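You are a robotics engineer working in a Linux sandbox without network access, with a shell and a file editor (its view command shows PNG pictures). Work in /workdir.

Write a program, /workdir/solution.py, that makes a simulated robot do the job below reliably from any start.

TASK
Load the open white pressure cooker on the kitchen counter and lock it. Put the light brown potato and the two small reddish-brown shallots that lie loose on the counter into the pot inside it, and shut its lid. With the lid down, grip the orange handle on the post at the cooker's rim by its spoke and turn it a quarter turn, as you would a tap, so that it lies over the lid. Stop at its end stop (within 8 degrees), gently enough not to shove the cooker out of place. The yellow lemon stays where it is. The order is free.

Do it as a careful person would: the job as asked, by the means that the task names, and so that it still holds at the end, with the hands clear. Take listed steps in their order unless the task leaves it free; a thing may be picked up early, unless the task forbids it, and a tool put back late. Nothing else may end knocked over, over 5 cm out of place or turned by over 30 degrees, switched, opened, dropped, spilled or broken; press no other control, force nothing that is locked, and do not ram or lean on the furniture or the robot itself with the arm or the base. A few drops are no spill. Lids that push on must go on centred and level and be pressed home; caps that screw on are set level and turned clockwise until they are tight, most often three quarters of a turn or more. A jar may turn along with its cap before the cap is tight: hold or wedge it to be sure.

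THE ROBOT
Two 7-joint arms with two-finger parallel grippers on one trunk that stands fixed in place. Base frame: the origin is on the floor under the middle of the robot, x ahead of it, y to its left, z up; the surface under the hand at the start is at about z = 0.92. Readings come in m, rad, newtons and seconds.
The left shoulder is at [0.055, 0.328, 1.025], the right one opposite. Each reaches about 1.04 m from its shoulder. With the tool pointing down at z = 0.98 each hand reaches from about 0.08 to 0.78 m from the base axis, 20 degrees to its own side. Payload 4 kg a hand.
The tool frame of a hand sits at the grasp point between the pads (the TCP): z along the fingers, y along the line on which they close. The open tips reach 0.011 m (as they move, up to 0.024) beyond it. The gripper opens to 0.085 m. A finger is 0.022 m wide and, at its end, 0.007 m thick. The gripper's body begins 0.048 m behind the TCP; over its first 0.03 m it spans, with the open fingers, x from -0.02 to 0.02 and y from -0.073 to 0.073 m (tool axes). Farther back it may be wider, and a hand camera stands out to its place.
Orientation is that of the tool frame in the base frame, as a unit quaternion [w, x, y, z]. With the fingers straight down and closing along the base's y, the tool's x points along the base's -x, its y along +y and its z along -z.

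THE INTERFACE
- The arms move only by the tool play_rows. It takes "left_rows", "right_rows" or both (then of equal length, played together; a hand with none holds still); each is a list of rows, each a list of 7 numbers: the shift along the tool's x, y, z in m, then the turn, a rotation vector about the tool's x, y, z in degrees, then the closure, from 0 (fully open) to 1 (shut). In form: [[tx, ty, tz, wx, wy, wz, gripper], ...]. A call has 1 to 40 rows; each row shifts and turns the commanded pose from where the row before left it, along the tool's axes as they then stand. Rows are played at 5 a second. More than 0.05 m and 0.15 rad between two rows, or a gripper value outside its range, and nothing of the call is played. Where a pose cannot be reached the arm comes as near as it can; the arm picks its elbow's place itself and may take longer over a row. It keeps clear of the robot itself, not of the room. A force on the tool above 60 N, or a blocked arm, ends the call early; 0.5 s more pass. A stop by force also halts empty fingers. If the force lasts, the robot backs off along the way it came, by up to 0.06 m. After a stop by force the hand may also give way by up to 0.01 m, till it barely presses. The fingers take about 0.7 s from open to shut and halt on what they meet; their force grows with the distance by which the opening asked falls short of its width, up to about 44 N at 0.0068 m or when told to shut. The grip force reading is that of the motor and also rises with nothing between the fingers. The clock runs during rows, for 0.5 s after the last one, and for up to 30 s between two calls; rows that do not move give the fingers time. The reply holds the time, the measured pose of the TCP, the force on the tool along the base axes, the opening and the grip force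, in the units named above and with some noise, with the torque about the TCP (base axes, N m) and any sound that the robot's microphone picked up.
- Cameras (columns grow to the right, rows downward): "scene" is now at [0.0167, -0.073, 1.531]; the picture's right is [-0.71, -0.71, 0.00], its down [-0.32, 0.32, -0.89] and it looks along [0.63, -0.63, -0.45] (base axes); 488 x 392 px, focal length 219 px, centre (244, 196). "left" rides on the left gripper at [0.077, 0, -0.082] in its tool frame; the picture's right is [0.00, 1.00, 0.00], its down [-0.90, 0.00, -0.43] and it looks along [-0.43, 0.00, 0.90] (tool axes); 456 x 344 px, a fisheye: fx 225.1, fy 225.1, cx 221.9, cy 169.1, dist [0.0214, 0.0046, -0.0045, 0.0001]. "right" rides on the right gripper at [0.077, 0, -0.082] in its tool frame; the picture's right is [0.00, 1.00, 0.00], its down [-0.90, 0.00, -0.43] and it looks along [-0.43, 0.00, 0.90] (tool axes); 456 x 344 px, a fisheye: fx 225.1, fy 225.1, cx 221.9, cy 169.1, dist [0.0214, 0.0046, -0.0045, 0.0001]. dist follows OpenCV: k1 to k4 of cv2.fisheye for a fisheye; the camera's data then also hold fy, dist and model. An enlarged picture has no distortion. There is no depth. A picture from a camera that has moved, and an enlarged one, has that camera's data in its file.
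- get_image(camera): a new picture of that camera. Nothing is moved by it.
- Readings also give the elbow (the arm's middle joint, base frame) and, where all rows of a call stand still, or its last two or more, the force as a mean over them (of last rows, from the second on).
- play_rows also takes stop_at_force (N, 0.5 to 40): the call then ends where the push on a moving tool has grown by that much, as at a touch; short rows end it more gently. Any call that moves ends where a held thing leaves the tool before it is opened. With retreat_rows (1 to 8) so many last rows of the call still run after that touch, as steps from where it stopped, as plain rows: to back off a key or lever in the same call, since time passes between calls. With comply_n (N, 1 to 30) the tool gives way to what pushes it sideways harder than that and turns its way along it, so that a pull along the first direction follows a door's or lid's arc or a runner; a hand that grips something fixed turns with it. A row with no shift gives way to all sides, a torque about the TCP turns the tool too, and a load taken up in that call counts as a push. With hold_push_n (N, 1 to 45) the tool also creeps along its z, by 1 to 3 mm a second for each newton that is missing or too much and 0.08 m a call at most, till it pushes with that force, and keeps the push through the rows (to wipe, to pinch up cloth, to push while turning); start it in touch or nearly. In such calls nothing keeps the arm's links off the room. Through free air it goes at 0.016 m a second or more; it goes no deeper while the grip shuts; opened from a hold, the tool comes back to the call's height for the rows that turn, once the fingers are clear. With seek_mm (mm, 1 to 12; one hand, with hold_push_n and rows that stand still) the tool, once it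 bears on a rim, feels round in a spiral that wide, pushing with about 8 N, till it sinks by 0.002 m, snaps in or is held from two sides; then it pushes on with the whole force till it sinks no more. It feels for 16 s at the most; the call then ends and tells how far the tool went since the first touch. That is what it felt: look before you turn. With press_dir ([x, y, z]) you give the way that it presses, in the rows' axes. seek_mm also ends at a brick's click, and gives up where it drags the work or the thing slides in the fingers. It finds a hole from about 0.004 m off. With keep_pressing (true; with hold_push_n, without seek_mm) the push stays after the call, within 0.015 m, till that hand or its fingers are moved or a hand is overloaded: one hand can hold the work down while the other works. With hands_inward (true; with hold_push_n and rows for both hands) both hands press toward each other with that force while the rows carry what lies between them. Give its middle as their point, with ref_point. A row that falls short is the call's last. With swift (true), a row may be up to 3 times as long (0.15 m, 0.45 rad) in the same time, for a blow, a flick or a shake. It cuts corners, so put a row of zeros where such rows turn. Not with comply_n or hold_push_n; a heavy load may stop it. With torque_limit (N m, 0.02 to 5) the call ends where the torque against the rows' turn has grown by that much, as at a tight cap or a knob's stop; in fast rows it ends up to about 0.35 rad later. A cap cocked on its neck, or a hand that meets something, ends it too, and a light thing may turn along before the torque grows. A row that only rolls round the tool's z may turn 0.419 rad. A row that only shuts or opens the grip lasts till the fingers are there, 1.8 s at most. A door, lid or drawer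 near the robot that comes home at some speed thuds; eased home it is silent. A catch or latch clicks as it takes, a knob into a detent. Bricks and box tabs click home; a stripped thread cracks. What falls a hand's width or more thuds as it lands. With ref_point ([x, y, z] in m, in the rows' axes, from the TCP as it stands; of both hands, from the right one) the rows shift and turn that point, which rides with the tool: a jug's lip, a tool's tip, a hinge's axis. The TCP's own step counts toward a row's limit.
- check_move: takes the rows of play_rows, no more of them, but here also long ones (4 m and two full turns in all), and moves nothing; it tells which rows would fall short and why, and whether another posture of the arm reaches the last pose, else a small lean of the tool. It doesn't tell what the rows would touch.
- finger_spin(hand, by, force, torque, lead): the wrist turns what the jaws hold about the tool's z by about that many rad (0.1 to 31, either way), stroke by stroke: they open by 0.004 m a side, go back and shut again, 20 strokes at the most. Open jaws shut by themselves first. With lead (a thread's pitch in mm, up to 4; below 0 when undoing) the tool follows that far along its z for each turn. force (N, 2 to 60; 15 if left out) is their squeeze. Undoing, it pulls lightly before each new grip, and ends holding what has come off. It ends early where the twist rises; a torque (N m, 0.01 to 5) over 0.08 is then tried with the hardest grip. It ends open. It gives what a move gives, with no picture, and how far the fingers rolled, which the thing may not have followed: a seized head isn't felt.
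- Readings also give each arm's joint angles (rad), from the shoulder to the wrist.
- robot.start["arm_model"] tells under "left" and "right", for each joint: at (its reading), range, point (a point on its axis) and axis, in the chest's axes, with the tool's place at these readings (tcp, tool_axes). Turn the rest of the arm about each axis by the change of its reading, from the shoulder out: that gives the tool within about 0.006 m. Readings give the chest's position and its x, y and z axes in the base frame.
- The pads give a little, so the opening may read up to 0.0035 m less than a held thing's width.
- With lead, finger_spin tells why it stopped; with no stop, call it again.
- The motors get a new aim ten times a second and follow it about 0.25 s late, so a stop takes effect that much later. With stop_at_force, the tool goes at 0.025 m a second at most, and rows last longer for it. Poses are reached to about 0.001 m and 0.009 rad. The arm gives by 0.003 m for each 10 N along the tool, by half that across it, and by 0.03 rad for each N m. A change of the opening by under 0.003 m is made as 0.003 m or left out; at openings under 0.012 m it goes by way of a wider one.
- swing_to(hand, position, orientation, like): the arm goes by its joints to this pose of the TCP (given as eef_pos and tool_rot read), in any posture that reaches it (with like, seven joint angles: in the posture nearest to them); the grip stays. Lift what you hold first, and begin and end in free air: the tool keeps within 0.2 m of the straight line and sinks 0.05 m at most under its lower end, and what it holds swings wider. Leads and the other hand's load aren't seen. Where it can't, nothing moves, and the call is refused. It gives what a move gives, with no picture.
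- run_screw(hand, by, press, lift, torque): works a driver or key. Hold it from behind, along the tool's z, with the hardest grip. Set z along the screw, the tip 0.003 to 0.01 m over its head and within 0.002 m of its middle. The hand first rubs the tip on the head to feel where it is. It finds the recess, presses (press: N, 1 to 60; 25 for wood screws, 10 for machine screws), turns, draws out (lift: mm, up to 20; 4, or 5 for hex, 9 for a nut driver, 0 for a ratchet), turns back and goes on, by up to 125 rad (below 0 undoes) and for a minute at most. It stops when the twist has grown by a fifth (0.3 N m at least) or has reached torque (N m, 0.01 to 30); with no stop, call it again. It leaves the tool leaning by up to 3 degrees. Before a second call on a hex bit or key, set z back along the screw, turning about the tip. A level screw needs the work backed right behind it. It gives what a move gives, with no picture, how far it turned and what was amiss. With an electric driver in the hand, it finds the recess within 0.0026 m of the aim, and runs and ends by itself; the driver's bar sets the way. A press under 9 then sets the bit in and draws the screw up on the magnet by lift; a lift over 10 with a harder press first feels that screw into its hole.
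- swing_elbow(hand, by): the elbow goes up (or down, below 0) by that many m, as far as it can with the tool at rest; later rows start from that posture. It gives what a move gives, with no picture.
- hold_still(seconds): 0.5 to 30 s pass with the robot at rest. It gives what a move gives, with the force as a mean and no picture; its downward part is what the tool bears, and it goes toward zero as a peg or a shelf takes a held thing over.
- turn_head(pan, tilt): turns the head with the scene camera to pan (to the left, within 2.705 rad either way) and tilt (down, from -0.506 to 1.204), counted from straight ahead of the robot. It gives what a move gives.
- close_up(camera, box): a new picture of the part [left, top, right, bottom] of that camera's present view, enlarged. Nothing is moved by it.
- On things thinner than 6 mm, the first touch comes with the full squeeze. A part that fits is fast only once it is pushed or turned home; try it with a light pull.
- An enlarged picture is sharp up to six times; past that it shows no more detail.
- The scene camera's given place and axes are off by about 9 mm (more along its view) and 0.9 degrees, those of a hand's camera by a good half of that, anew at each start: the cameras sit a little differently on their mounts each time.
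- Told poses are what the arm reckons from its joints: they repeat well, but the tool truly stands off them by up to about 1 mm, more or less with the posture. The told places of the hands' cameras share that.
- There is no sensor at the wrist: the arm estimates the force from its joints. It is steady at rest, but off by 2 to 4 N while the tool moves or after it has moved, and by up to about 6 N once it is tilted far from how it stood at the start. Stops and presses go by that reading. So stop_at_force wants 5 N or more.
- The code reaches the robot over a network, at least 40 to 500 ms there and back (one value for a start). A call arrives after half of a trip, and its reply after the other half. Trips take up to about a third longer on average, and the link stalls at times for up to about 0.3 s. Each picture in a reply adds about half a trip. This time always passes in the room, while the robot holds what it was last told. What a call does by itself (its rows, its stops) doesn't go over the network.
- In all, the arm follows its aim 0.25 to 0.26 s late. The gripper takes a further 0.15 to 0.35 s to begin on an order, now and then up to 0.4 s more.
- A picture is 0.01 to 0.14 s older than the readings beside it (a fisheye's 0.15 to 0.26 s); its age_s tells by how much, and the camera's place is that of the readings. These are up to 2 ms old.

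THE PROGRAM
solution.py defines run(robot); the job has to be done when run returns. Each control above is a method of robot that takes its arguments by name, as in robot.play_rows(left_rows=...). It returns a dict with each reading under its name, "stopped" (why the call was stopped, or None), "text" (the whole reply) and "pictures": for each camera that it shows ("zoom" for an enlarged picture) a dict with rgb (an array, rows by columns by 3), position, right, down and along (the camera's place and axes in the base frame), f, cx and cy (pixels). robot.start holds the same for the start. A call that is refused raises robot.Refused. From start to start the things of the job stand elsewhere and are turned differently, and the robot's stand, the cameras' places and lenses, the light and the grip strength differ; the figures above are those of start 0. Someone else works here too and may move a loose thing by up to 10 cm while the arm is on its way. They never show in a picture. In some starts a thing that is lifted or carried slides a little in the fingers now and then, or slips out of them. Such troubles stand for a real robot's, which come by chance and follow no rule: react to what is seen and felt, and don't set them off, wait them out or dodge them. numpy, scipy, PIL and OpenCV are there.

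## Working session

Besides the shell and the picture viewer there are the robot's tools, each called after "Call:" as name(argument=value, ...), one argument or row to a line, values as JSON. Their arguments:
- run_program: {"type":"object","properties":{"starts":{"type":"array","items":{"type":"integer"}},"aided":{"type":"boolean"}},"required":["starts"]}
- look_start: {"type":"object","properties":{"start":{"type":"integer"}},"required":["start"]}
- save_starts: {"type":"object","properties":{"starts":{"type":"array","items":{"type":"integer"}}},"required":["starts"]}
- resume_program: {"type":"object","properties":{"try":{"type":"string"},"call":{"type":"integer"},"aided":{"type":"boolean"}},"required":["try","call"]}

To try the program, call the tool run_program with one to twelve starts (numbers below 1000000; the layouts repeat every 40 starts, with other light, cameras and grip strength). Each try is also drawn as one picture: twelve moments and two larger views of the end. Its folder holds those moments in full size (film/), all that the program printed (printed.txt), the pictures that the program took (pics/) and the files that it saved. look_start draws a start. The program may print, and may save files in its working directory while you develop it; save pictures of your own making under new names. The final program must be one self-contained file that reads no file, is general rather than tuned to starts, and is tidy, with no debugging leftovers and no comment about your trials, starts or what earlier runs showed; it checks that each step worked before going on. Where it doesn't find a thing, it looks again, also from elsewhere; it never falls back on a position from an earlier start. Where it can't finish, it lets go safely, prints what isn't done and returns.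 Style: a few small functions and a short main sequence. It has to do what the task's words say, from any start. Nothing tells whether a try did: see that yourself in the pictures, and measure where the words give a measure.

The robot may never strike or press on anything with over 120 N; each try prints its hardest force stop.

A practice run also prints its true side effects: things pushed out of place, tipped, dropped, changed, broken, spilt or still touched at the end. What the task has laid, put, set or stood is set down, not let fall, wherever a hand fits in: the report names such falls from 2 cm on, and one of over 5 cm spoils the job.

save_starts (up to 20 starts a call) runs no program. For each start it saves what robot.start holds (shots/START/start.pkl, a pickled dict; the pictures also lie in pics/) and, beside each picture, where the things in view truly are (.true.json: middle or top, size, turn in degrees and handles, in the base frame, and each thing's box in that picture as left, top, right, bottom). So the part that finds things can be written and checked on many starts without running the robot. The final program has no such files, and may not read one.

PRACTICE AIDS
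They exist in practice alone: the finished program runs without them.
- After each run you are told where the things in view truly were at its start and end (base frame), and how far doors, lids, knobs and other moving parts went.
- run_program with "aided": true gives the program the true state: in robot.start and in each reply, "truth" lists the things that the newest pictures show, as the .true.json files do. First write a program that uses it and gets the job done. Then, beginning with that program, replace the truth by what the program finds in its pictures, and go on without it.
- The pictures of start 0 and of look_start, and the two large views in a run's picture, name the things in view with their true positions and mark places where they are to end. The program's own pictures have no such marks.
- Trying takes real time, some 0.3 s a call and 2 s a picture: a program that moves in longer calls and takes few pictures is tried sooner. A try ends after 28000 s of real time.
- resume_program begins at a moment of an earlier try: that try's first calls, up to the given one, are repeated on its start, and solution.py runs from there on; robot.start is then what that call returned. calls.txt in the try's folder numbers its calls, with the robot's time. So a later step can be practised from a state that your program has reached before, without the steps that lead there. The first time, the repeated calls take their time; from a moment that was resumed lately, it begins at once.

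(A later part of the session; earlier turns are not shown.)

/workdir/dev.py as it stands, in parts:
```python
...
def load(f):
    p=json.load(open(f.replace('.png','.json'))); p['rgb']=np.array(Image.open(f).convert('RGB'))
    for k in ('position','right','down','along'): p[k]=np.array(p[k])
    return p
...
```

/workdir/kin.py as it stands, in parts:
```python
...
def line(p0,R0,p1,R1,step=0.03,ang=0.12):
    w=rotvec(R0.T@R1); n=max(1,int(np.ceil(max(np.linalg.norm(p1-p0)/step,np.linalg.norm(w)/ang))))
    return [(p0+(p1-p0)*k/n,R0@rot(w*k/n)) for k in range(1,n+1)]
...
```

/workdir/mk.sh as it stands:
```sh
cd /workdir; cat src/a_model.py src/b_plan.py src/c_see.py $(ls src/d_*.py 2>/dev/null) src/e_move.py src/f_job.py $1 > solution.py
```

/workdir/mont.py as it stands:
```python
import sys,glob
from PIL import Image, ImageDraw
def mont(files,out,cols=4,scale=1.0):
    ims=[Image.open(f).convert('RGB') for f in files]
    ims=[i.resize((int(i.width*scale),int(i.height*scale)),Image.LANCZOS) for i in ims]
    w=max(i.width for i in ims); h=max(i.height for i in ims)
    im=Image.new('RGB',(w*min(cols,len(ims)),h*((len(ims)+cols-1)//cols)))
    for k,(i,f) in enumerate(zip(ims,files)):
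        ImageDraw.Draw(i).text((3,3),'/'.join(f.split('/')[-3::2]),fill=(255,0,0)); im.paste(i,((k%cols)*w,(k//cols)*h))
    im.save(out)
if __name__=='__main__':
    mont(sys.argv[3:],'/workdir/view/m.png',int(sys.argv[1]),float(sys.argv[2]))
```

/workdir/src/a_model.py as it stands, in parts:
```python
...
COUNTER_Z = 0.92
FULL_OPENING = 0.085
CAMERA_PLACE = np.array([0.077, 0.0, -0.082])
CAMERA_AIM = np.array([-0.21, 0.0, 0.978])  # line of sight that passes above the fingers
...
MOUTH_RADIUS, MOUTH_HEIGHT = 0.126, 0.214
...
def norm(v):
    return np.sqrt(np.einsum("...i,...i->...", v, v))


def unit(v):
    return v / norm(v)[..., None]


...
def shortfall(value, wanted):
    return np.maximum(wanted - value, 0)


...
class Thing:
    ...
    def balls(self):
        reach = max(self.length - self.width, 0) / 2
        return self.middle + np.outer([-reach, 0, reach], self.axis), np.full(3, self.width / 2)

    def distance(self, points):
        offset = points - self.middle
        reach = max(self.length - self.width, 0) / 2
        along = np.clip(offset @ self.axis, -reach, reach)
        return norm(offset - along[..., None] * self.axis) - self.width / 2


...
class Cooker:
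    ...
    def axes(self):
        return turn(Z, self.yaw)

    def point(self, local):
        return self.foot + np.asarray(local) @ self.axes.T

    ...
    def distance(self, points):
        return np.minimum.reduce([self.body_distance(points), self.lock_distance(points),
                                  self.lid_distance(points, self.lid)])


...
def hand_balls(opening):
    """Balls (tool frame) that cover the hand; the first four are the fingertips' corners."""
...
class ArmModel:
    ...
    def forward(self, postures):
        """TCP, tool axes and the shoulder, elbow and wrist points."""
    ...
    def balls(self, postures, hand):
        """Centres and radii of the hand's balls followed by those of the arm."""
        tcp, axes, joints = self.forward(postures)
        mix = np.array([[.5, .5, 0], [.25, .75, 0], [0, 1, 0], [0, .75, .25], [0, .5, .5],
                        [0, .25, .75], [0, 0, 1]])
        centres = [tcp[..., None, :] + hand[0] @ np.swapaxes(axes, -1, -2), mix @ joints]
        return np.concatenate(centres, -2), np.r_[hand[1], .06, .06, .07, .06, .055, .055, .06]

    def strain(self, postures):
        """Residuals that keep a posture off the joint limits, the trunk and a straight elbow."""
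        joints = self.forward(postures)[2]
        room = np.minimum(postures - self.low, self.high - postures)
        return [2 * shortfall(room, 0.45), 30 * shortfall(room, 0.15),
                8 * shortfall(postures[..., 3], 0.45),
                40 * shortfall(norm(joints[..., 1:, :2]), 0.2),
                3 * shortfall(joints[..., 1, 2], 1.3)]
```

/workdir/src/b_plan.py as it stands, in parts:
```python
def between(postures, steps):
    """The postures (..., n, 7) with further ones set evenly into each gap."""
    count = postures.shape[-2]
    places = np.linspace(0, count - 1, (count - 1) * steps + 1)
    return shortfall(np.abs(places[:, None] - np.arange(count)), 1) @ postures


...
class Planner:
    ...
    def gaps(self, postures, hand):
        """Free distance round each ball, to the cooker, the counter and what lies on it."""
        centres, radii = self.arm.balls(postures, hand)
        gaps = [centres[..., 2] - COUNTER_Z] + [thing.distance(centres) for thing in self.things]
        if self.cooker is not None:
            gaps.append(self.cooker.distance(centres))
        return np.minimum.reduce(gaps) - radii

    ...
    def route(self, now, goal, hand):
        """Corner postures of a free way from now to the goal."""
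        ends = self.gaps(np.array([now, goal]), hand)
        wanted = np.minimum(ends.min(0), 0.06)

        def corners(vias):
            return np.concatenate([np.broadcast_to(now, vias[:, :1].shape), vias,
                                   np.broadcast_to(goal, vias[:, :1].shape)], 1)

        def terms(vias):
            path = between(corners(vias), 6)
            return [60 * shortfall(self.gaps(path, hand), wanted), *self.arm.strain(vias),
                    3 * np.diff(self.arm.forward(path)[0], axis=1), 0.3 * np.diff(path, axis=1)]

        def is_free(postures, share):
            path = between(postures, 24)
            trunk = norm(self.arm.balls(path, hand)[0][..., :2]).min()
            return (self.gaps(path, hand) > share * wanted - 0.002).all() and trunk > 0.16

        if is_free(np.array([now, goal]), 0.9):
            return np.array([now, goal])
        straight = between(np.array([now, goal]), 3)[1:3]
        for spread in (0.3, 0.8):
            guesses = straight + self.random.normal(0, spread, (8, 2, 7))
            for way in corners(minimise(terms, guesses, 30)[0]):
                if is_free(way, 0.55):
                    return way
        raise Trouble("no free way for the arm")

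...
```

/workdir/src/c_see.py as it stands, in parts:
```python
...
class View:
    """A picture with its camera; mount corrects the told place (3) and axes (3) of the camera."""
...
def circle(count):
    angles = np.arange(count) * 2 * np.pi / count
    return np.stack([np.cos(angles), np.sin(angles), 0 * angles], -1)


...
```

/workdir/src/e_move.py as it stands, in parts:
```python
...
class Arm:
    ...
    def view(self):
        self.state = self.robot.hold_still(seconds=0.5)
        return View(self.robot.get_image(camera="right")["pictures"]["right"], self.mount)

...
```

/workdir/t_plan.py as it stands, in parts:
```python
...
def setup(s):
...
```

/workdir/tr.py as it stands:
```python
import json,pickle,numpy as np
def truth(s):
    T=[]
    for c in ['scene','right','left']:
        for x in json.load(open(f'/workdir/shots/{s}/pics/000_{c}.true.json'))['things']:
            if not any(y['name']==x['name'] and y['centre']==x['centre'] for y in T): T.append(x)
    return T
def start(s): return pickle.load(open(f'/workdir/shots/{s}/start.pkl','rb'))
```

Call:
run_program(
  starts=[0,2],
  aided=true,
)

```text
start 0: the program ran to its end; ended at 65 s after 39 calls; force stops 0; side effects: none; picture: runs/008_start0/film.png
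truly, at the start (base frame, m): potato middle [0.79, -0.401, 0.942], turned 164.0 degrees; cooker pot middle [0.566, -0.707, 1.041], turned 135.0 degrees; shallot middle [0.302, -0.493, 0.934], turned 102.0 degrees; shallot middle [0.56, -0.318, 0.934], turned -165.0 degrees; pressure cooker lid middle [0.491, -0.782, 1.304], turned to 64.9 degrees (shut 0.0, open 85.0); pressure cooker lid lock middle [0.429, -0.6, 1.183], turned to 0.0 degrees (shut 0.0, open 90.0); lemon middle [0.686, -0.224, 0.944]; pressure cooker middle [0.563, -0.71, 1.032], turned 135.0 degrees
truly, at the end (base frame, m): potato middle [0.79, -0.401, 0.942], turned 164.0 degrees; cooker pot middle [0.566, -0.707, 1.041], turned 135.0 degrees; shallot middle [0.302, -0.493, 0.934], turned 102.0 degrees; shallot middle [0.56, -0.318, 0.934], turned -165.0 degrees; pressure cooker lid middle [0.491, -0.782, 1.304], turned to 64.9 degrees (shut 0.0, open 85.0); pressure cooker lid lock middle [0.429, -0.6, 1.183], turned to 0.0 degrees (shut 0.0, open 90.0); lemon middle [0.686, -0.224, 0.944]; pressure cooker programme dial middle [0.697, -0.576, 1.045], turned to 0.0 degrees (shut 0.0, open 210.0); pressure cooker start button middle [0.688, -0.584, 0.998], slid to -0.0 (shut 0.0, open 0.002)
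truly, parts that move: pressure cooker lid turns from 0 (shut) to 85 (open) degrees: 64.9 at the start, 64.9 to 64.9 on the way, 64.9 at the end; pressure cooker lid lock turns from 0 (shut) to 90 (open) degrees: 0 at the start, 0 to 0 on the way, 0 at the end; pressure cooker programme dial turns from 0 (shut) to 210 (open) degrees: 0 at the start, 0 to 0 on the way, 0 at the end; pressure cooker start button slides from 0 (shut) to 2 (open) mm: -0 at the start, -0 to -0 on the way, -0 at the end
coarse [ 0.564 -0.704  0.92 ] 47.0 fit [ 0.5667 -0.7057  0.9204] 45.39332345027307 [ 0.0014  0.0023 -0.0025  0.0034  0.0046 -0.0002] True
lid (np.float64(1.1082840750163994), np.float64(0.566585471385713)) (np.float64(1.1082840750163994), np.float64(0.5727942793365081))
[-0.0613  0.0178  0.4177] [ 0.0457  0.1703 -0.9843] [ 2.442  0.248  2.623  1.468  0.066  1.627 -0.984] 57.9
[-0.0677 -0.008   0.4173] [-0.0605 -0.0418 -0.9972] [ 2.625 -0.524  2.021  0.862  0.56   1.611 -0.063] 64.5

start 2: the program ran to its end; ended at 96 s after 48 calls; force stops 0; side effects: none; picture: runs/008_start2/film.png
truly, at the start (base frame, m): potato middle [0.939, -0.372, 0.942], turned 94.0 degrees; cooker pot middle [0.672, -0.672, 1.041], turned 135.0 degrees; shallot middle [0.457, -0.386, 0.934], turned -106.0 degrees; shallot middle [0.713, -0.138, 0.934], turned 156.0 degrees; pressure cooker lid middle [0.597, -0.747, 1.304], turned to 64.9 degrees (shut 0.0, open 85.0); pressure cooker lid lock middle [0.536, -0.565, 1.183], turned to 0.0 degrees (shut 0.0, open 90.0)
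truly, at the end (base frame, m): potato middle [0.939, -0.372, 0.942], turned 94.0 degrees; cooker pot middle [0.672, -0.672, 1.041], turned 135.0 degrees; shallot middle [0.457, -0.386, 0.934], turned -106.0 degrees; shallot middle [0.713, -0.138, 0.934], turned 156.0 degrees; pressure cooker lid middle [0.597, -0.747, 1.304], turned to 64.9 degrees (shut 0.0, open 85.0); pressure cooker lid lock middle [0.536, -0.565, 1.183], turned to 0.0 degrees (shut 0.0, open 90.0); lemon middle [0.792, -0.188, 0.944]; pressure cooker programme dial middle [0.803, -0.54, 1.045], turned to 0.0 degrees (shut 0.0, open 210.0); pressure cooker start button middle [0.794, -0.549, 0.998], slid to -0.0 (shut 0.0, open 0.002)
truly, parts that move: pressure cooker lid turns from 0 (shut) to 85 (open) degrees: 64.9 at the start, 64.9 to 64.9 on the way, 64.9 at the end; pressure cooker lid lock turns from 0 (shut) to 90 (open) degrees: 0 at the start, 0 to 0 on the way, 0 at the end; pressure cooker programme dial turns from 0 (shut) to 210 (open) degrees: 0 at the start, 0 to 0 on the way, 0 at the end; pressure cooker start button slides from 0 (shut) to 2 (open) mm: -0 at the start, -0 to -0 on the way, -0 at the end
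coarse [ 0.656 -0.672  0.92 ] 43.0 fit [ 0.6705 -0.6728  0.9207] 45.26495391708276 [-0.002  -0.0009  0.006  -0.0063 -0.006  -0.0057] True
lid (np.float64(1.1126473981463851), np.float64(0.6911445834861897)) (np.float64(1.1126473981463851), np.float64(0.6632054059344031))
[-0.0596  0.0099  0.4124] [ 0.0266  0.1837 -0.9826] [ 1.529  0.188  1.698  1.276 -0.021  1.606 -0.902] 87.3
[-0.0841 -0.0061  0.3979] [-0.0265  0.0143 -0.9995] [ 0.253  0.654  0.51   0.471 -0.368  1.632  0.033] 95.6
```

Call:
run_program(
  starts=[31,35,8,13,29,7],
  aided=true,
)

```text
start 31: the program ran to its end; ended at 77 s after 39 calls; force stops 0; side effects: none; picture: runs/009_start31/film.png
truly, at the start (base frame, m): potato middle [0.809, -0.48, 0.942], turned 47.0 degrees; cooker pot middle [0.566, -0.707, 1.041], turned 135.0 degrees; shallot middle [0.487, -0.345, 0.934], turned -17.0 degrees; shallot middle [0.714, -0.541, 0.934], turned -11.0 degrees; pressure cooker lid middle [0.491, -0.782, 1.304], turned to 64.9 degrees (shut 0.0, open 85.0); pressure cooker lid lock middle [0.429, -0.6, 1.183], turned to 0.0 degrees (shut 0.0, open 90.0); lemon middle [0.686, -0.224, 0.944]; pressure cooker middle [0.563, -0.71, 1.032], turned 135.0 degrees
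truly, at the end (base frame, m): potato middle [0.809, -0.48, 0.942], turned 47.0 degrees; cooker pot middle [0.566, -0.707, 1.041], turned 135.0 degrees; shallot middle [0.487, -0.345, 0.934], turned -17.0 degrees; shallot middle [0.714, -0.541, 0.934], turned -11.0 degrees; pressure cooker lid middle [0.491, -0.782, 1.304], turned to 64.9 degrees (shut 0.0, open 85.0); pressure cooker lid lock middle [0.429, -0.6, 1.183], turned to 0.0 degrees (shut 0.0, open 90.0); lemon middle [0.686, -0.224, 0.944]; pressure cooker programme dial middle [0.697, -0.576, 1.045], turned to 0.0 degrees (shut 0.0, open 210.0); pressure cooker start button middle [0.688, -0.584, 0.998], slid to -0.0 (shut 0.0, open 0.002)
truly, parts that move: pressure cooker lid turns from 0 (shut) to 85 (open) degrees: 64.9 at the start, 64.9 to 64.9 on the way, 64.9 at the end; pressure cooker lid lock turns from 0 (shut) to 90 (open) degrees: 0 at the start, 0 to 0 on the way, 0 at the end; pressure cooker programme dial turns from 0 (shut) to 210 (open) degrees: 0 at the start, 0 to 0 on the way, 0 at the end; pressure cooker start button slides from 0 (shut) to 2 (open) mm: -0 at the start, -0 to -0 on the way, -0 at the end
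coarse [ 0.556 -0.7    0.92 ] 45.0 fit [ 0.5654 -0.707   0.9199] 45.307798246955706 [ 0.0006 -0.0002  0.0057 -0.007  -0.0024  0.0087] True
lid (np.float64(1.1039207518864134), np.float64(0.6711152488026877)) (np.float64(1.1082840750163994), np.float64(0.6639397078902429))
[-0.06    0.0152  0.4098] [ 0.0521  0.1821 -0.9819] [ 2.443  0.25   2.627  1.468  0.066  1.623 -0.995] 68.9
[-0.0662 -0.0088  0.4093] [-0.0767 -0.0371 -0.9964] [ 2.627 -0.522  2.026  0.862  0.56   1.613 -0.07 ] 76.5

start 35: the program crashed; ended at 47 s after 32 calls; force stops 0; side effects: none; picture: runs/009_start35/film.png
truly, at the start (base frame, m): potato middle [0.644, -0.244, 0.942], turned -90.0 degrees; cooker pot middle [0.636, -0.707, 1.041], turned 135.0 degrees; shallot middle [0.546, -0.488, 0.934], turned -130.0 degrees; shallot middle [0.801, -0.15, 0.934], turned -67.0 degrees; pressure cooker lid middle [0.561, -0.782, 1.304], turned to 64.9 degrees (shut 0.0, open 85.0); pressure cooker lid lock middle [0.5, -0.6, 1.183], turned to 0.0 degrees (shut 0.0, open 90.0); lemon middle [0.756, -0.224, 0.944]
truly, at the end (base frame, m): potato middle [0.644, -0.244, 0.942], turned -90.0 degrees; cooker pot middle [0.636, -0.707, 1.041], turned 135.0 degrees; shallot middle [0.546, -0.488, 0.934], turned -130.0 degrees; pressure cooker lid middle [0.561, -0.782, 1.304], turned to 64.9 degrees (shut 0.0, open 85.0); pressure cooker lid lock middle [0.5, -0.6, 1.183], turned to 0.0 degrees (shut 0.0, open 90.0); rum bottle middle [0.177, -0.778, 1.496], turned 135.0 degrees
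truly, parts that move: pressure cooker lid turns from 0 (shut) to 85 (open) degrees: 64.9 at the start, 64.9 to 64.9 on the way, 64.9 at the end; pressure cooker lid lock turns from 0 (shut) to 90 (open) degrees: 0 at the start, 0 to 0 on the way, 0 at the end; pressure cooker programme dial turns from 0 (shut) to 210 (open) degrees: 0 at the start, 0 to 0 on the way, 0 at the end; pressure cooker start button slides from 0 (shut) to 2 (open) mm: -0 at the start, -0 to -0 on the way, -0 at the end
coarse [ 0.628 -0.692  0.92 ] 43.0 fit [ 0.6369 -0.7089  0.9197] 45.303905050633624 [-0.0074  0.004  -0.0021 -0.0033  0.0028 -0.0062] True
lid (np.float64(1.1082840750163994), np.float64(0.5962525490493382)) (np.float64(1.1082840750163994), np.float64(0.5939100129101117))
Traceback (most recent call last):
  File "solution.py", line 693, in run
    v=arm.look_from(t+0.42*Z+0.06*back,t); print(v.place-t,v.axes[:,2],arm.posture,arm.state['clock'])
  File "solution.py", line 640, in look_from
    self.travel(self.plan.view(self.posture, eye, target, side))
    ~~~~~~~~~~~^^^^^^^^^^^^^^^^^^^^^^^^^^^^^^^^^^^^^^^^^^^^^^^^^
  File "solution.py", line 633, in travel
    way = self.plan.route(self.posture, goal, with_load(hand_balls(self.opening), load))
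  File "solution.py", line 298, in route
    raise Trouble("no free way for the arm")
<run_path>.Trouble: no free way for the arm

start 8: the program ran to its end; ended at 77 s after 40 calls; force stops 0; side effects: none; picture: runs/009_start8/film.png
truly, at the start (base frame, m): potato middle [0.614, -0.258, 0.942], turned 45.0 degrees; cooker pot middle [0.566, -0.707, 1.041], turned 135.0 degrees; shallot middle [0.492, -0.419, 0.934], turned -101.0 degrees; shallot middle [0.811, -0.371, 0.934], turned 155.0 degrees; pressure cooker lid middle [0.491, -0.782, 1.304], turned to 64.9 degrees (shut 0.0, open 85.0); pressure cooker lid lock middle [0.429, -0.6, 1.183], turned to 0.0 degrees (shut 0.0, open 90.0); lemon middle [0.686, -0.224, 0.944]; pressure cooker middle [0.563, -0.71, 1.032], turned 135.0 degrees
truly, at the end (base frame, m): potato middle [0.614, -0.258, 0.942], turned 45.0 degrees; cooker pot middle [0.566, -0.707, 1.041], turned 135.0 degrees; shallot middle [0.492, -0.419, 0.934], turned -101.0 degrees; shallot middle [0.811, -0.371, 0.934], turned 155.0 degrees; pressure cooker lid middle [0.491, -0.782, 1.304], turned to 64.9 degrees (shut 0.0, open 85.0); pressure cooker lid lock middle [0.429, -0.6, 1.183], turned to 0.0 degrees (shut 0.0, open 90.0); lemon middle [0.686, -0.224, 0.944]; pressure cooker programme dial middle [0.697, -0.576, 1.045], turned to 0.0 degrees (shut 0.0, open 210.0); pressure cooker start button middle [0.688, -0.584, 0.998], slid to -0.0 (shut 0.0, open 0.002)
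truly, parts that move: pressure cooker lid turns from 0 (shut) to 85 (open) degrees: 64.9 at the start, 64.9 to 64.9 on the way, 64.9 at the end; pressure cooker lid lock turns from 0 (shut) to 90 (open) degrees: 0 at the start, 0 to 0 on the way, 0 at the end; pressure cooker programme dial turns from 0 (shut) to 210 (open) degrees: 0 at the start, 0 to 0 on the way, 0 at the end; pressure cooker start button slides from 0 (shut) to 2 (open) mm: -0 at the start, -0 to -0 on the way, -0 at the end
coarse [ 0.552 -0.704  0.92 ] 47.0 fit [ 0.5651 -0.7073  0.9183] 45.337249970421354 [ 0.0061  0.0006  0.0095 -0.0041 -0.002   0.0076] True
lid (np.float64(1.117010721276371), np.float64(0.5989618756173057)) (np.float64(1.117010721276371), np.float64(0.6220926597379045))
[-0.0661  0.0152  0.4054] [ 0.0546  0.18   -0.9822] [ 2.442  0.248  2.621  1.471  0.068  1.623 -1.007] 69.0
[-0.0661 -0.014   0.4057] [-0.0752 -0.0352 -0.9965] [ 2.634 -0.515  2.054  0.866  0.539  1.607 -0.07 ] 76.5

start 13: the program crashed; ended at 54 s after 31 calls; force stops 0; side effects: none; picture: runs/009_start13/film.png
truly, at the start (base frame, m): potato middle [0.755, -0.308, 0.942], turned -161.0 degrees; cooker pot middle [0.601, -0.672, 1.041], turned 135.0 degrees; shallot middle [0.48, -0.253, 0.934], turned -137.0 degrees; shallot middle [0.673, -0.142, 0.934], turned 41.0 degrees; pressure cooker lid middle [0.526, -0.747, 1.304], turned to 64.9 degrees (shut 0.0, open 85.0); pressure cooker lid lock middle [0.465, -0.565, 1.183], turned to 0.0 degrees (shut 0.0, open 90.0); pressure cooker middle [0.598, -0.675, 1.032], turned 135.0 degrees; lemon middle [0.721, -0.188, 0.944]
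truly, at the end (base frame, m): potato middle [0.755, -0.308, 0.942], turned -161.0 degrees; cooker pot middle [0.601, -0.672, 1.041], turned 135.0 degrees; shallot middle [0.48, -0.253, 0.934], turned -137.0 degrees; shallot middle [0.673, -0.142, 0.934], turned 41.0 degrees; pressure cooker lid middle [0.526, -0.747, 1.304], turned to 64.9 degrees (shut 0.0, open 85.0); pressure cooker lid lock middle [0.465, -0.565, 1.183], turned to 0.0 degrees (shut 0.0, open 90.0); rum bottle middle [0.141, -0.742, 1.496], turned 135.0 degrees
truly, parts that move: pressure cooker lid turns from 0 (shut) to 85 (open) degrees: 64.9 at the start, 64.9 to 64.9 on the way, 64.9 at the end; pressure cooker lid lock turns from 0 (shut) to 90 (open) degrees: 0 at the start, 0 to 0 on the way, 0 at the end; pressure cooker programme dial turns from 0 (shut) to 210 (open) degrees: 0 at the start, 0 to 0 on the way, 0 at the end; pressure cooker start button slides from 0 (shut) to 2 (open) mm: -0 at the start, -0 to -0 on the way, -0 at the end
coarse [ 0.596 -0.664  0.92 ] 45.0 fit [ 0.6005 -0.6723  0.9203] 45.26217314617595 [-0.0043 -0.0021  0.0004 -0.0073  0.0007  0.0019] True
lid (np.float64(1.1126473981463851), np.float64(0.6193212194869944)) (np.float64(1.1082840750163994), np.float64(0.5919234285623409))
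Traceback (most recent call last):
  File "solution.py", line 693, in run
    v=arm.look_from(t+0.42*Z+0.06*back,t); print(v.place-t,v.axes[:,2],arm.posture,arm.state['clock'])
  File "solution.py", line 640, in look_from
    self.travel(self.plan.view(self.posture, eye, target, side))
    ~~~~~~~~~~~^^^^^^^^^^^^^^^^^^^^^^^^^^^^^^^^^^^^^^^^^^^^^^^^^
  File "solution.py", line 633, in travel
    way = self.plan.route(self.posture, goal, with_load(hand_balls(self.opening), load))
  File "solution.py", line 298, in route
    raise Trouble("no free way for the arm")
<run_path>.Trouble: no free way for the arm

start 29: the program crashed; ended at 57 s after 33 calls; force stops 0; side effects: none; picture: runs/009_start29/film.png
truly, at the start (base frame, m): potato middle [0.987, -0.355, 0.942], turned 50.0 degrees; cooker pot middle [0.636, -0.707, 1.041], turned 135.0 degrees; shallot middle [0.515, -0.505, 0.934], turned -31.0 degrees; shallot middle [0.618, -0.278, 0.934], turned -133.0 degrees; pressure cooker lid middle [0.561, -0.782, 1.304], turned to 64.9 degrees (shut 0.0, open 85.0); pressure cooker lid lock middle [0.5, -0.6, 1.183], turned to 0.0 degrees (shut 0.0, open 90.0); lemon middle [0.756, -0.224, 0.944]
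truly, at the end (base frame, m): potato middle [0.987, -0.355, 0.942], turned 50.0 degrees; cooker pot middle [0.636, -0.707, 1.041], turned 135.0 degrees; shallot middle [0.515, -0.505, 0.934], turned -31.0 degrees; shallot middle [0.618, -0.278, 0.934], turned -133.0 degrees; pressure cooker lid middle [0.561, -0.782, 1.304], turned to 64.9 degrees (shut 0.0, open 85.0); pressure cooker lid lock middle [0.5, -0.6, 1.183], turned to 0.0 degrees (shut 0.0, open 90.0); rum bottle middle [0.177, -0.778, 1.496], turned 135.0 degrees
truly, parts that move: pressure cooker lid turns from 0 (shut) to 85 (open) degrees: 64.9 at the start, 64.9 to 64.9 on the way, 64.9 at the end; pressure cooker lid lock turns from 0 (shut) to 90 (open) degrees: 0 at the start, 0 to 0 on the way, 0 at the end; pressure cooker programme dial turns from 0 (shut) to 210 (open) degrees: 0 at the start, 0 to 0 on the way, 0 at the end; pressure cooker start button slides from 0 (shut) to 2 (open) mm: -0 at the start, -0 to -0 on the way, -0 at the end
coarse [ 0.62  -0.692  0.92 ] 43.0 fit [ 0.6346 -0.7088  0.9203] 45.10693943392745 [-0.0028  0.0018  0.005  -0.0091  0.0073 -0.001 ] True
lid (np.float64(1.1126473981463851), np.float64(0.6072589864533064)) (np.float64(1.1126473981463851), np.float64(0.5922074916375754))
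Traceback (most recent call last):
  File "solution.py", line 693, in run
    v=arm.look_from(t+0.42*Z+0.06*back,t); print(v.place-t,v.axes[:,2],arm.posture,arm.state['clock'])
  File "solution.py", line 640, in look_from
    self.travel(self.plan.view(self.posture, eye, target, side))
    ~~~~~~~~~~~^^^^^^^^^^^^^^^^^^^^^^^^^^^^^^^^^^^^^^^^^^^^^^^^^
  File "solution.py", line 633, in travel
    way = self.plan.route(self.posture, goal, with_load(hand_balls(self.opening), load))
  File "solution.py", line 298, in route
    raise Trouble("no free way for the arm")
<run_path>.Trouble: no free way for the arm

start 7: the program ran to its end; ended at 80 s after 46 calls; force stops 0; side effects: none; picture: runs/009_start7/film.png
truly, at the start (base frame, m): potato middle [0.896, -0.293, 0.942], turned -19.0 degrees; cooker pot middle [0.672, -0.672, 1.041], turned 135.0 degrees; shallot middle [0.587, -0.407, 0.934], turned 6.0 degrees; shallot middle [0.582, -0.221, 0.934], turned 39.0 degrees; pressure cooker lid middle [0.597, -0.747, 1.304], turned to 64.9 degrees (shut 0.0, open 85.0); pressure cooker lid lock middle [0.536, -0.565, 1.183], turned to 0.0 degrees (shut 0.0, open 90.0)
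truly, at the end (base frame, m): potato middle [0.896, -0.293, 0.942], turned -19.0 degrees; cooker pot middle [0.672, -0.672, 1.041], turned 135.0 degrees; shallot middle [0.587, -0.407, 0.934], turned 6.0 degrees; shallot middle [0.582, -0.221, 0.934], turned 39.0 degrees; pressure cooker lid middle [0.597, -0.747, 1.304], turned to 64.9 degrees (shut 0.0, open 85.0); pressure cooker lid lock middle [0.536, -0.565, 1.183], turned to 0.0 degrees (shut 0.0, open 90.0); lemon middle [0.792, -0.188, 0.944]; pressure cooker programme dial middle [0.803, -0.54, 1.045], turned to 0.0 degrees (shut 0.0, open 210.0); pressure cooker start button middle [0.794, -0.549, 0.998], slid to -0.0 (shut 0.0, open 0.002)
truly, parts that move: pressure cooker lid turns from 0 (shut) to 85 (open) degrees: 64.9 at the start, 64.9 to 64.9 on the way, 64.9 at the end; pressure cooker lid lock turns from 0 (shut) to 90 (open) degrees: 0 at the start, 0 to 0 on the way, 0 at the end; pressure cooker programme dial turns from 0 (shut) to 210 (open) degrees: 0 at the start, 0 to 0 on the way, 0 at the end; pressure cooker start button slides from 0 (shut) to 2 (open) mm: -0 at the start, -0 to -0 on the way, -0 at the end
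coarse [ 0.664 -0.668  0.92 ] 44.0 fit [ 0.6713 -0.6732  0.9182] 45.65258191205117 [-0.0045  0.0009 -0.0036 -0.0008  0.006  -0.0103] True
lid (np.float64(1.1082840750163994), np.float64(0.6889481784925787)) (np.float64(1.1082840750163994), np.float64(0.6830261378347926))
[-0.0582  0.0091  0.4219] [ 0.0269  0.1804 -0.9832] [ 1.525  0.194  1.703  1.285 -0.028  1.6   -0.925] 72.4
[-0.0827 -0.0048  0.4088] [-0.0319  0.0052 -0.9995] [ 0.251  0.665  0.529  0.45  -0.391  1.655  0.037] 79.4
```

```bash
cd /workdir; cat > t_route.py <<'E'
import sys; sys.argv=sys.argv[:1]
exec(open('t_plan.py').read().split("if __name__")[0])
for s in (13,29):
    P,now=setup(s); P.things=[]; c=P.cooker; hand=hand_balls(0.085)
    mouth=c.point(MOUTH_HEIGHT*Z+0.03*Y)
    t=c.point((0.1,0.3,0)); back=unit((np.array([0.06,-0.33,0])-t)*[1,1,0])
    for eye,tg,side in [(c.point(e),mouth,c.axes@sd) for e,sd in [((0.05, 0.36, 0.5), (1, 0, 0)), ((0.2, 0.2, 0.45), (0, 0, 1)),((0.1, 0.24, 0.42), (-1, 0, 0)), ((0.08, 0.28, 0.5), (0, 0, -1))]]+[(c.point((0.02,0.42,0.45)),c.point((-0.05,0,0.3)),None),(t+0.42*Z+0.06*back,t,None)]:
        q=P.view(now,eye,tg,side); tcp,ax,j=P.arm.forward(q)
        try: w=len(P.route(now,q,hand))
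        except Trouble: w='FAIL'
        print(s,q,w,'gap %.3f'%P.gaps(q,hand).min(),'trunk %.3f'%norm(P.arm.balls(q,hand)[0][:,:2]).min(),tcp+ax@CAMERA_PLACE-eye,j[1]); now=q
E
python3 t_route.py; python3 mont.py 4 1 $(for r in 008_start0 008_start2 009_start31 009_start8; do ls runs/$r/pics/*right.png | tail -2; done)
```

```text
13 [1.44 0.16 1.84 0.93 0.18 1.66 2.61] 4 gap 0.116 trunk 0.273 [-0.01 -0.   -0.01] [ 0.08 -0.26  1.44]
13 [ 0.87  0.8   1.98  0.99 -0.37  1.58  0.8 ] 2 gap 0.130 trunk 0.272 [-0.  0. -0.] [ 0.27 -0.11  1.31]
13 [ 1.2   0.95  2.24  1.67 -0.54  1.04  0.03] 2 gap 0.060 trunk 0.190 [-0.   -0.    0.01] [ 0.2  -0.01  1.27]
13 [ 0.92  0.68  1.82  0.91 -0.18  1.63 -1.83] 2 gap 0.145 trunk 0.260 [-0.01  0.   -0.01] [ 0.23 -0.12  1.35]
13 [ 1.2   0.94  2.64  1.38 -0.61  1.43 -2.33] 2 gap 0.168 trunk 0.192 [ 0.01 -0.    0.  ] [ 0.2  -0.02  1.27]
13 [ 2.12  0.27  2.34  1.42 -0.04  1.62 -0.85] FAIL gap 0.215 trunk 0.223 [-0.  0. -0.] [ 0.01 -0.22  1.43]
29 [0.83 0.16 1.28 0.84 0.15 1.64 2.61] 4 gap 0.118 trunk 0.306 [-0.01  0.   -0.01] [ 0.12 -0.28  1.44]
29 [ 0.72  0.72  1.69  0.87 -0.22  1.55  0.7 ] 2 gap 0.130 trunk 0.299 [-0.  0. -0.] [ 0.28 -0.16  1.34]
29 [ 1.13  0.86  2.08  1.62 -0.44  0.93 -0.08] 2 gap 0.060 trunk 0.211 [-0.    0.    0.01] [ 0.21 -0.05  1.3 ]
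29 [ 0.74  0.67  1.69  0.8  -0.2   1.62 -1.83] 2 gap 0.145 trunk 0.296 [-0.01  0.   -0.01] [ 0.27 -0.16  1.35]
29 [ 1.19  0.87  2.51  1.37 -0.55  1.31 -2.4 ] 2 gap 0.172 trunk 0.197 [ 0. -0.  0.] [ 0.2  -0.04  1.29]
29 [ 1.76  0.19  2.    1.34 -0.    1.61 -0.93] 4 gap 0.219 trunk 0.251 [-0.  0. -0.] [ 0.06 -0.24  1.44]
```

View /workdir/view/m.png

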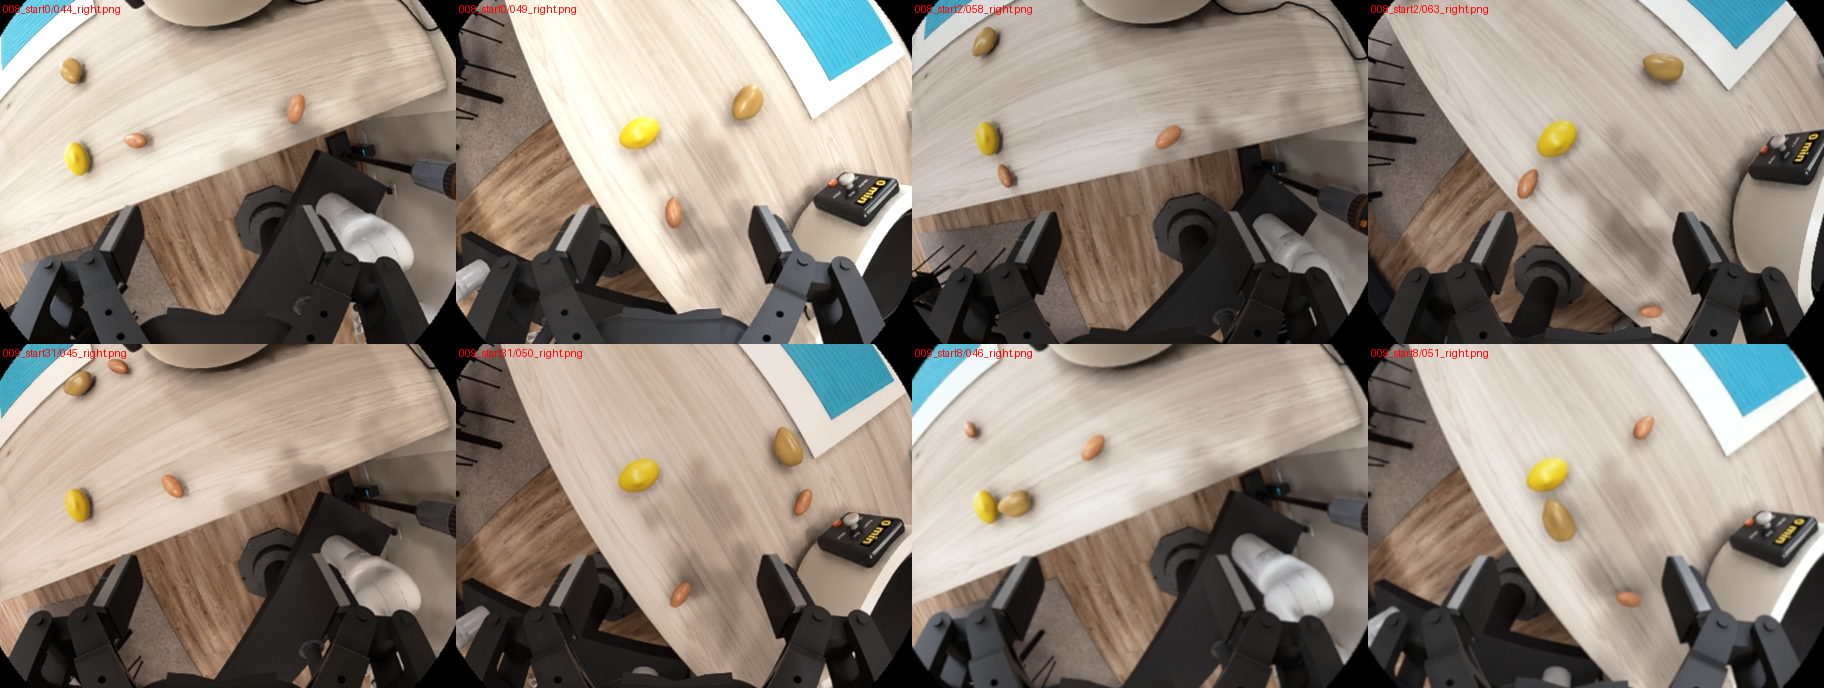

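```bash
cd /workdir; python3 - <<'E'
s=open('src/b_plan.py').read()
s=s.replace('''        """Free distance round each ball, to the cooker, the counter and what lies on it."""
        centres, radii = self.arm.balls(postures, hand)
        gaps = [centres[..., 2] - COUNTER_Z] + [thing.distance(centres) for thing in self.things]
''','''        """Free distance round each ball: to the trunk, the counter and all that is on it."""
        centres, radii = self.arm.balls(postures, hand)
        gaps = [norm(centres[..., :2]) - TRUNK_RADIUS, centres[..., 2] - COUNTER_Z]
        gaps += [thing.distance(centres) for thing in self.things]
''')
s=s.replace('''            path = between(postures, 24)
            trunk = norm(self.arm.balls(path, hand)[0][..., :2]).min()
            return (self.gaps(path, hand) > share * wanted - 0.002).all() and trunk > 0.16
''','''            return (self.gaps(between(postures, 24), hand) > share * wanted - 0.002).all()
''')
s=s.replace("for spread in (0.3, 0.8):","for spread in (0.3, 0.7, 1.2, 1.2):")
open('src/b_plan.py','w').write(s)
s=open('src/a_model.py').read()
s=s.replace("FULL_OPENING = 0.085\n","TRUNK_RADIUS = 0.1\nFULL_OPENING = 0.085\n").replace("40 * shortfall(norm(joints[..., 1:, :2]), 0.2)","40 * shortfall(norm(joints[..., 1:, :2]), TRUNK_RADIUS + 0.11)")
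open('src/a_model.py','w').write(s)
E
cat > t_col.py <<'E'
from tr import *; from PIL import Image
exec(open('src/a_model.py').read()+open('src/c_see.py').read())
im=np.full((700,700,3),255,np.uint8); S={}
for s in range(40):
    st=start(s)
    for c in ('right','scene'):
        v=View(st['pictures'][c],np.zeros(6)); rgb=v.rgb.astype(float)+8; mn=rgb.min(2)
        lo,hi=np.percentile(mn,[70,90]); ref=np.median(rgb[(mn>=lo)&(mn<=hi)],0)
        L=np.log(rgb/ref); a=L[...,0]-L[...,1]; b=L[...,1]-L[...,2]
        for t in json.load(open(f'shots/{s}/pics/000_{c}.true.json'))['things']:
            if t['name'] in ('potato','shallot','lemon') and 'box' in t:
                l,u,r,d=t['box']; x,y=(l+r)//2,(u+d)//2; w,h=max(2,(r-l)//4),max(2,(d-u)//4)
                if not(w<x<450-w and h<y<340-h): continue
                A,B=a[y-h:y+h,x-w:x+w],b[y-h:y+h,x-w:x+w]
                if np.median(rgb[y-h:y+h,x-w:x+w,0])<70 or np.median(A+B)<0.25: continue
                S.setdefault(t['name'],[]).append((np.median(A),np.median(B)))
                for p,q in zip(A.ravel()[::3],B.ravel()[::3]):
                    cv2.circle(im,(int(100+p*700),int(650-q*250)),1,dict(potato=(0,0,255),shallot=(255,0,0),lemon=(0,170,0))[t['name']],-1)
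for g in np.arange(0,0.8,0.1): cv2.line(im,(int(100+g*700),0),(int(100+g*700),700),(200,200,200))
for g in np.arange(0,2.5,0.25): cv2.line(im,(0,int(650-g*250)),(700,int(650-g*250)),(200,200,200))
Image.fromarray(im).save('view/m.png')
for k,x in S.items():
    x=np.array(x); print(k,len(x),np.percentile(x,[1,10,50,90,99],axis=0).T.round(2),np.percentile(np.degrees(np.arctan2(x[:,1],x[:,0])),[1,10,50,90,99]).round())
E
python3 t_col.py
```

```text
potato 67 [[0.11 0.13 0.18 0.23 0.27]
 [0.27 0.34 0.43 0.52 0.57]] [59. 65. 67. 70. 72.]
shallot 146 [[0.15 0.22 0.29 0.35 0.39]
 [0.16 0.2  0.25 0.31 0.35]] [35. 38. 41. 45. 52.]
lemon 62 [[0.09 0.11 0.13 0.15 0.17]
 [0.87 1.1  1.26 1.3  1.32]] [82. 83. 84. 85. 86.]
```

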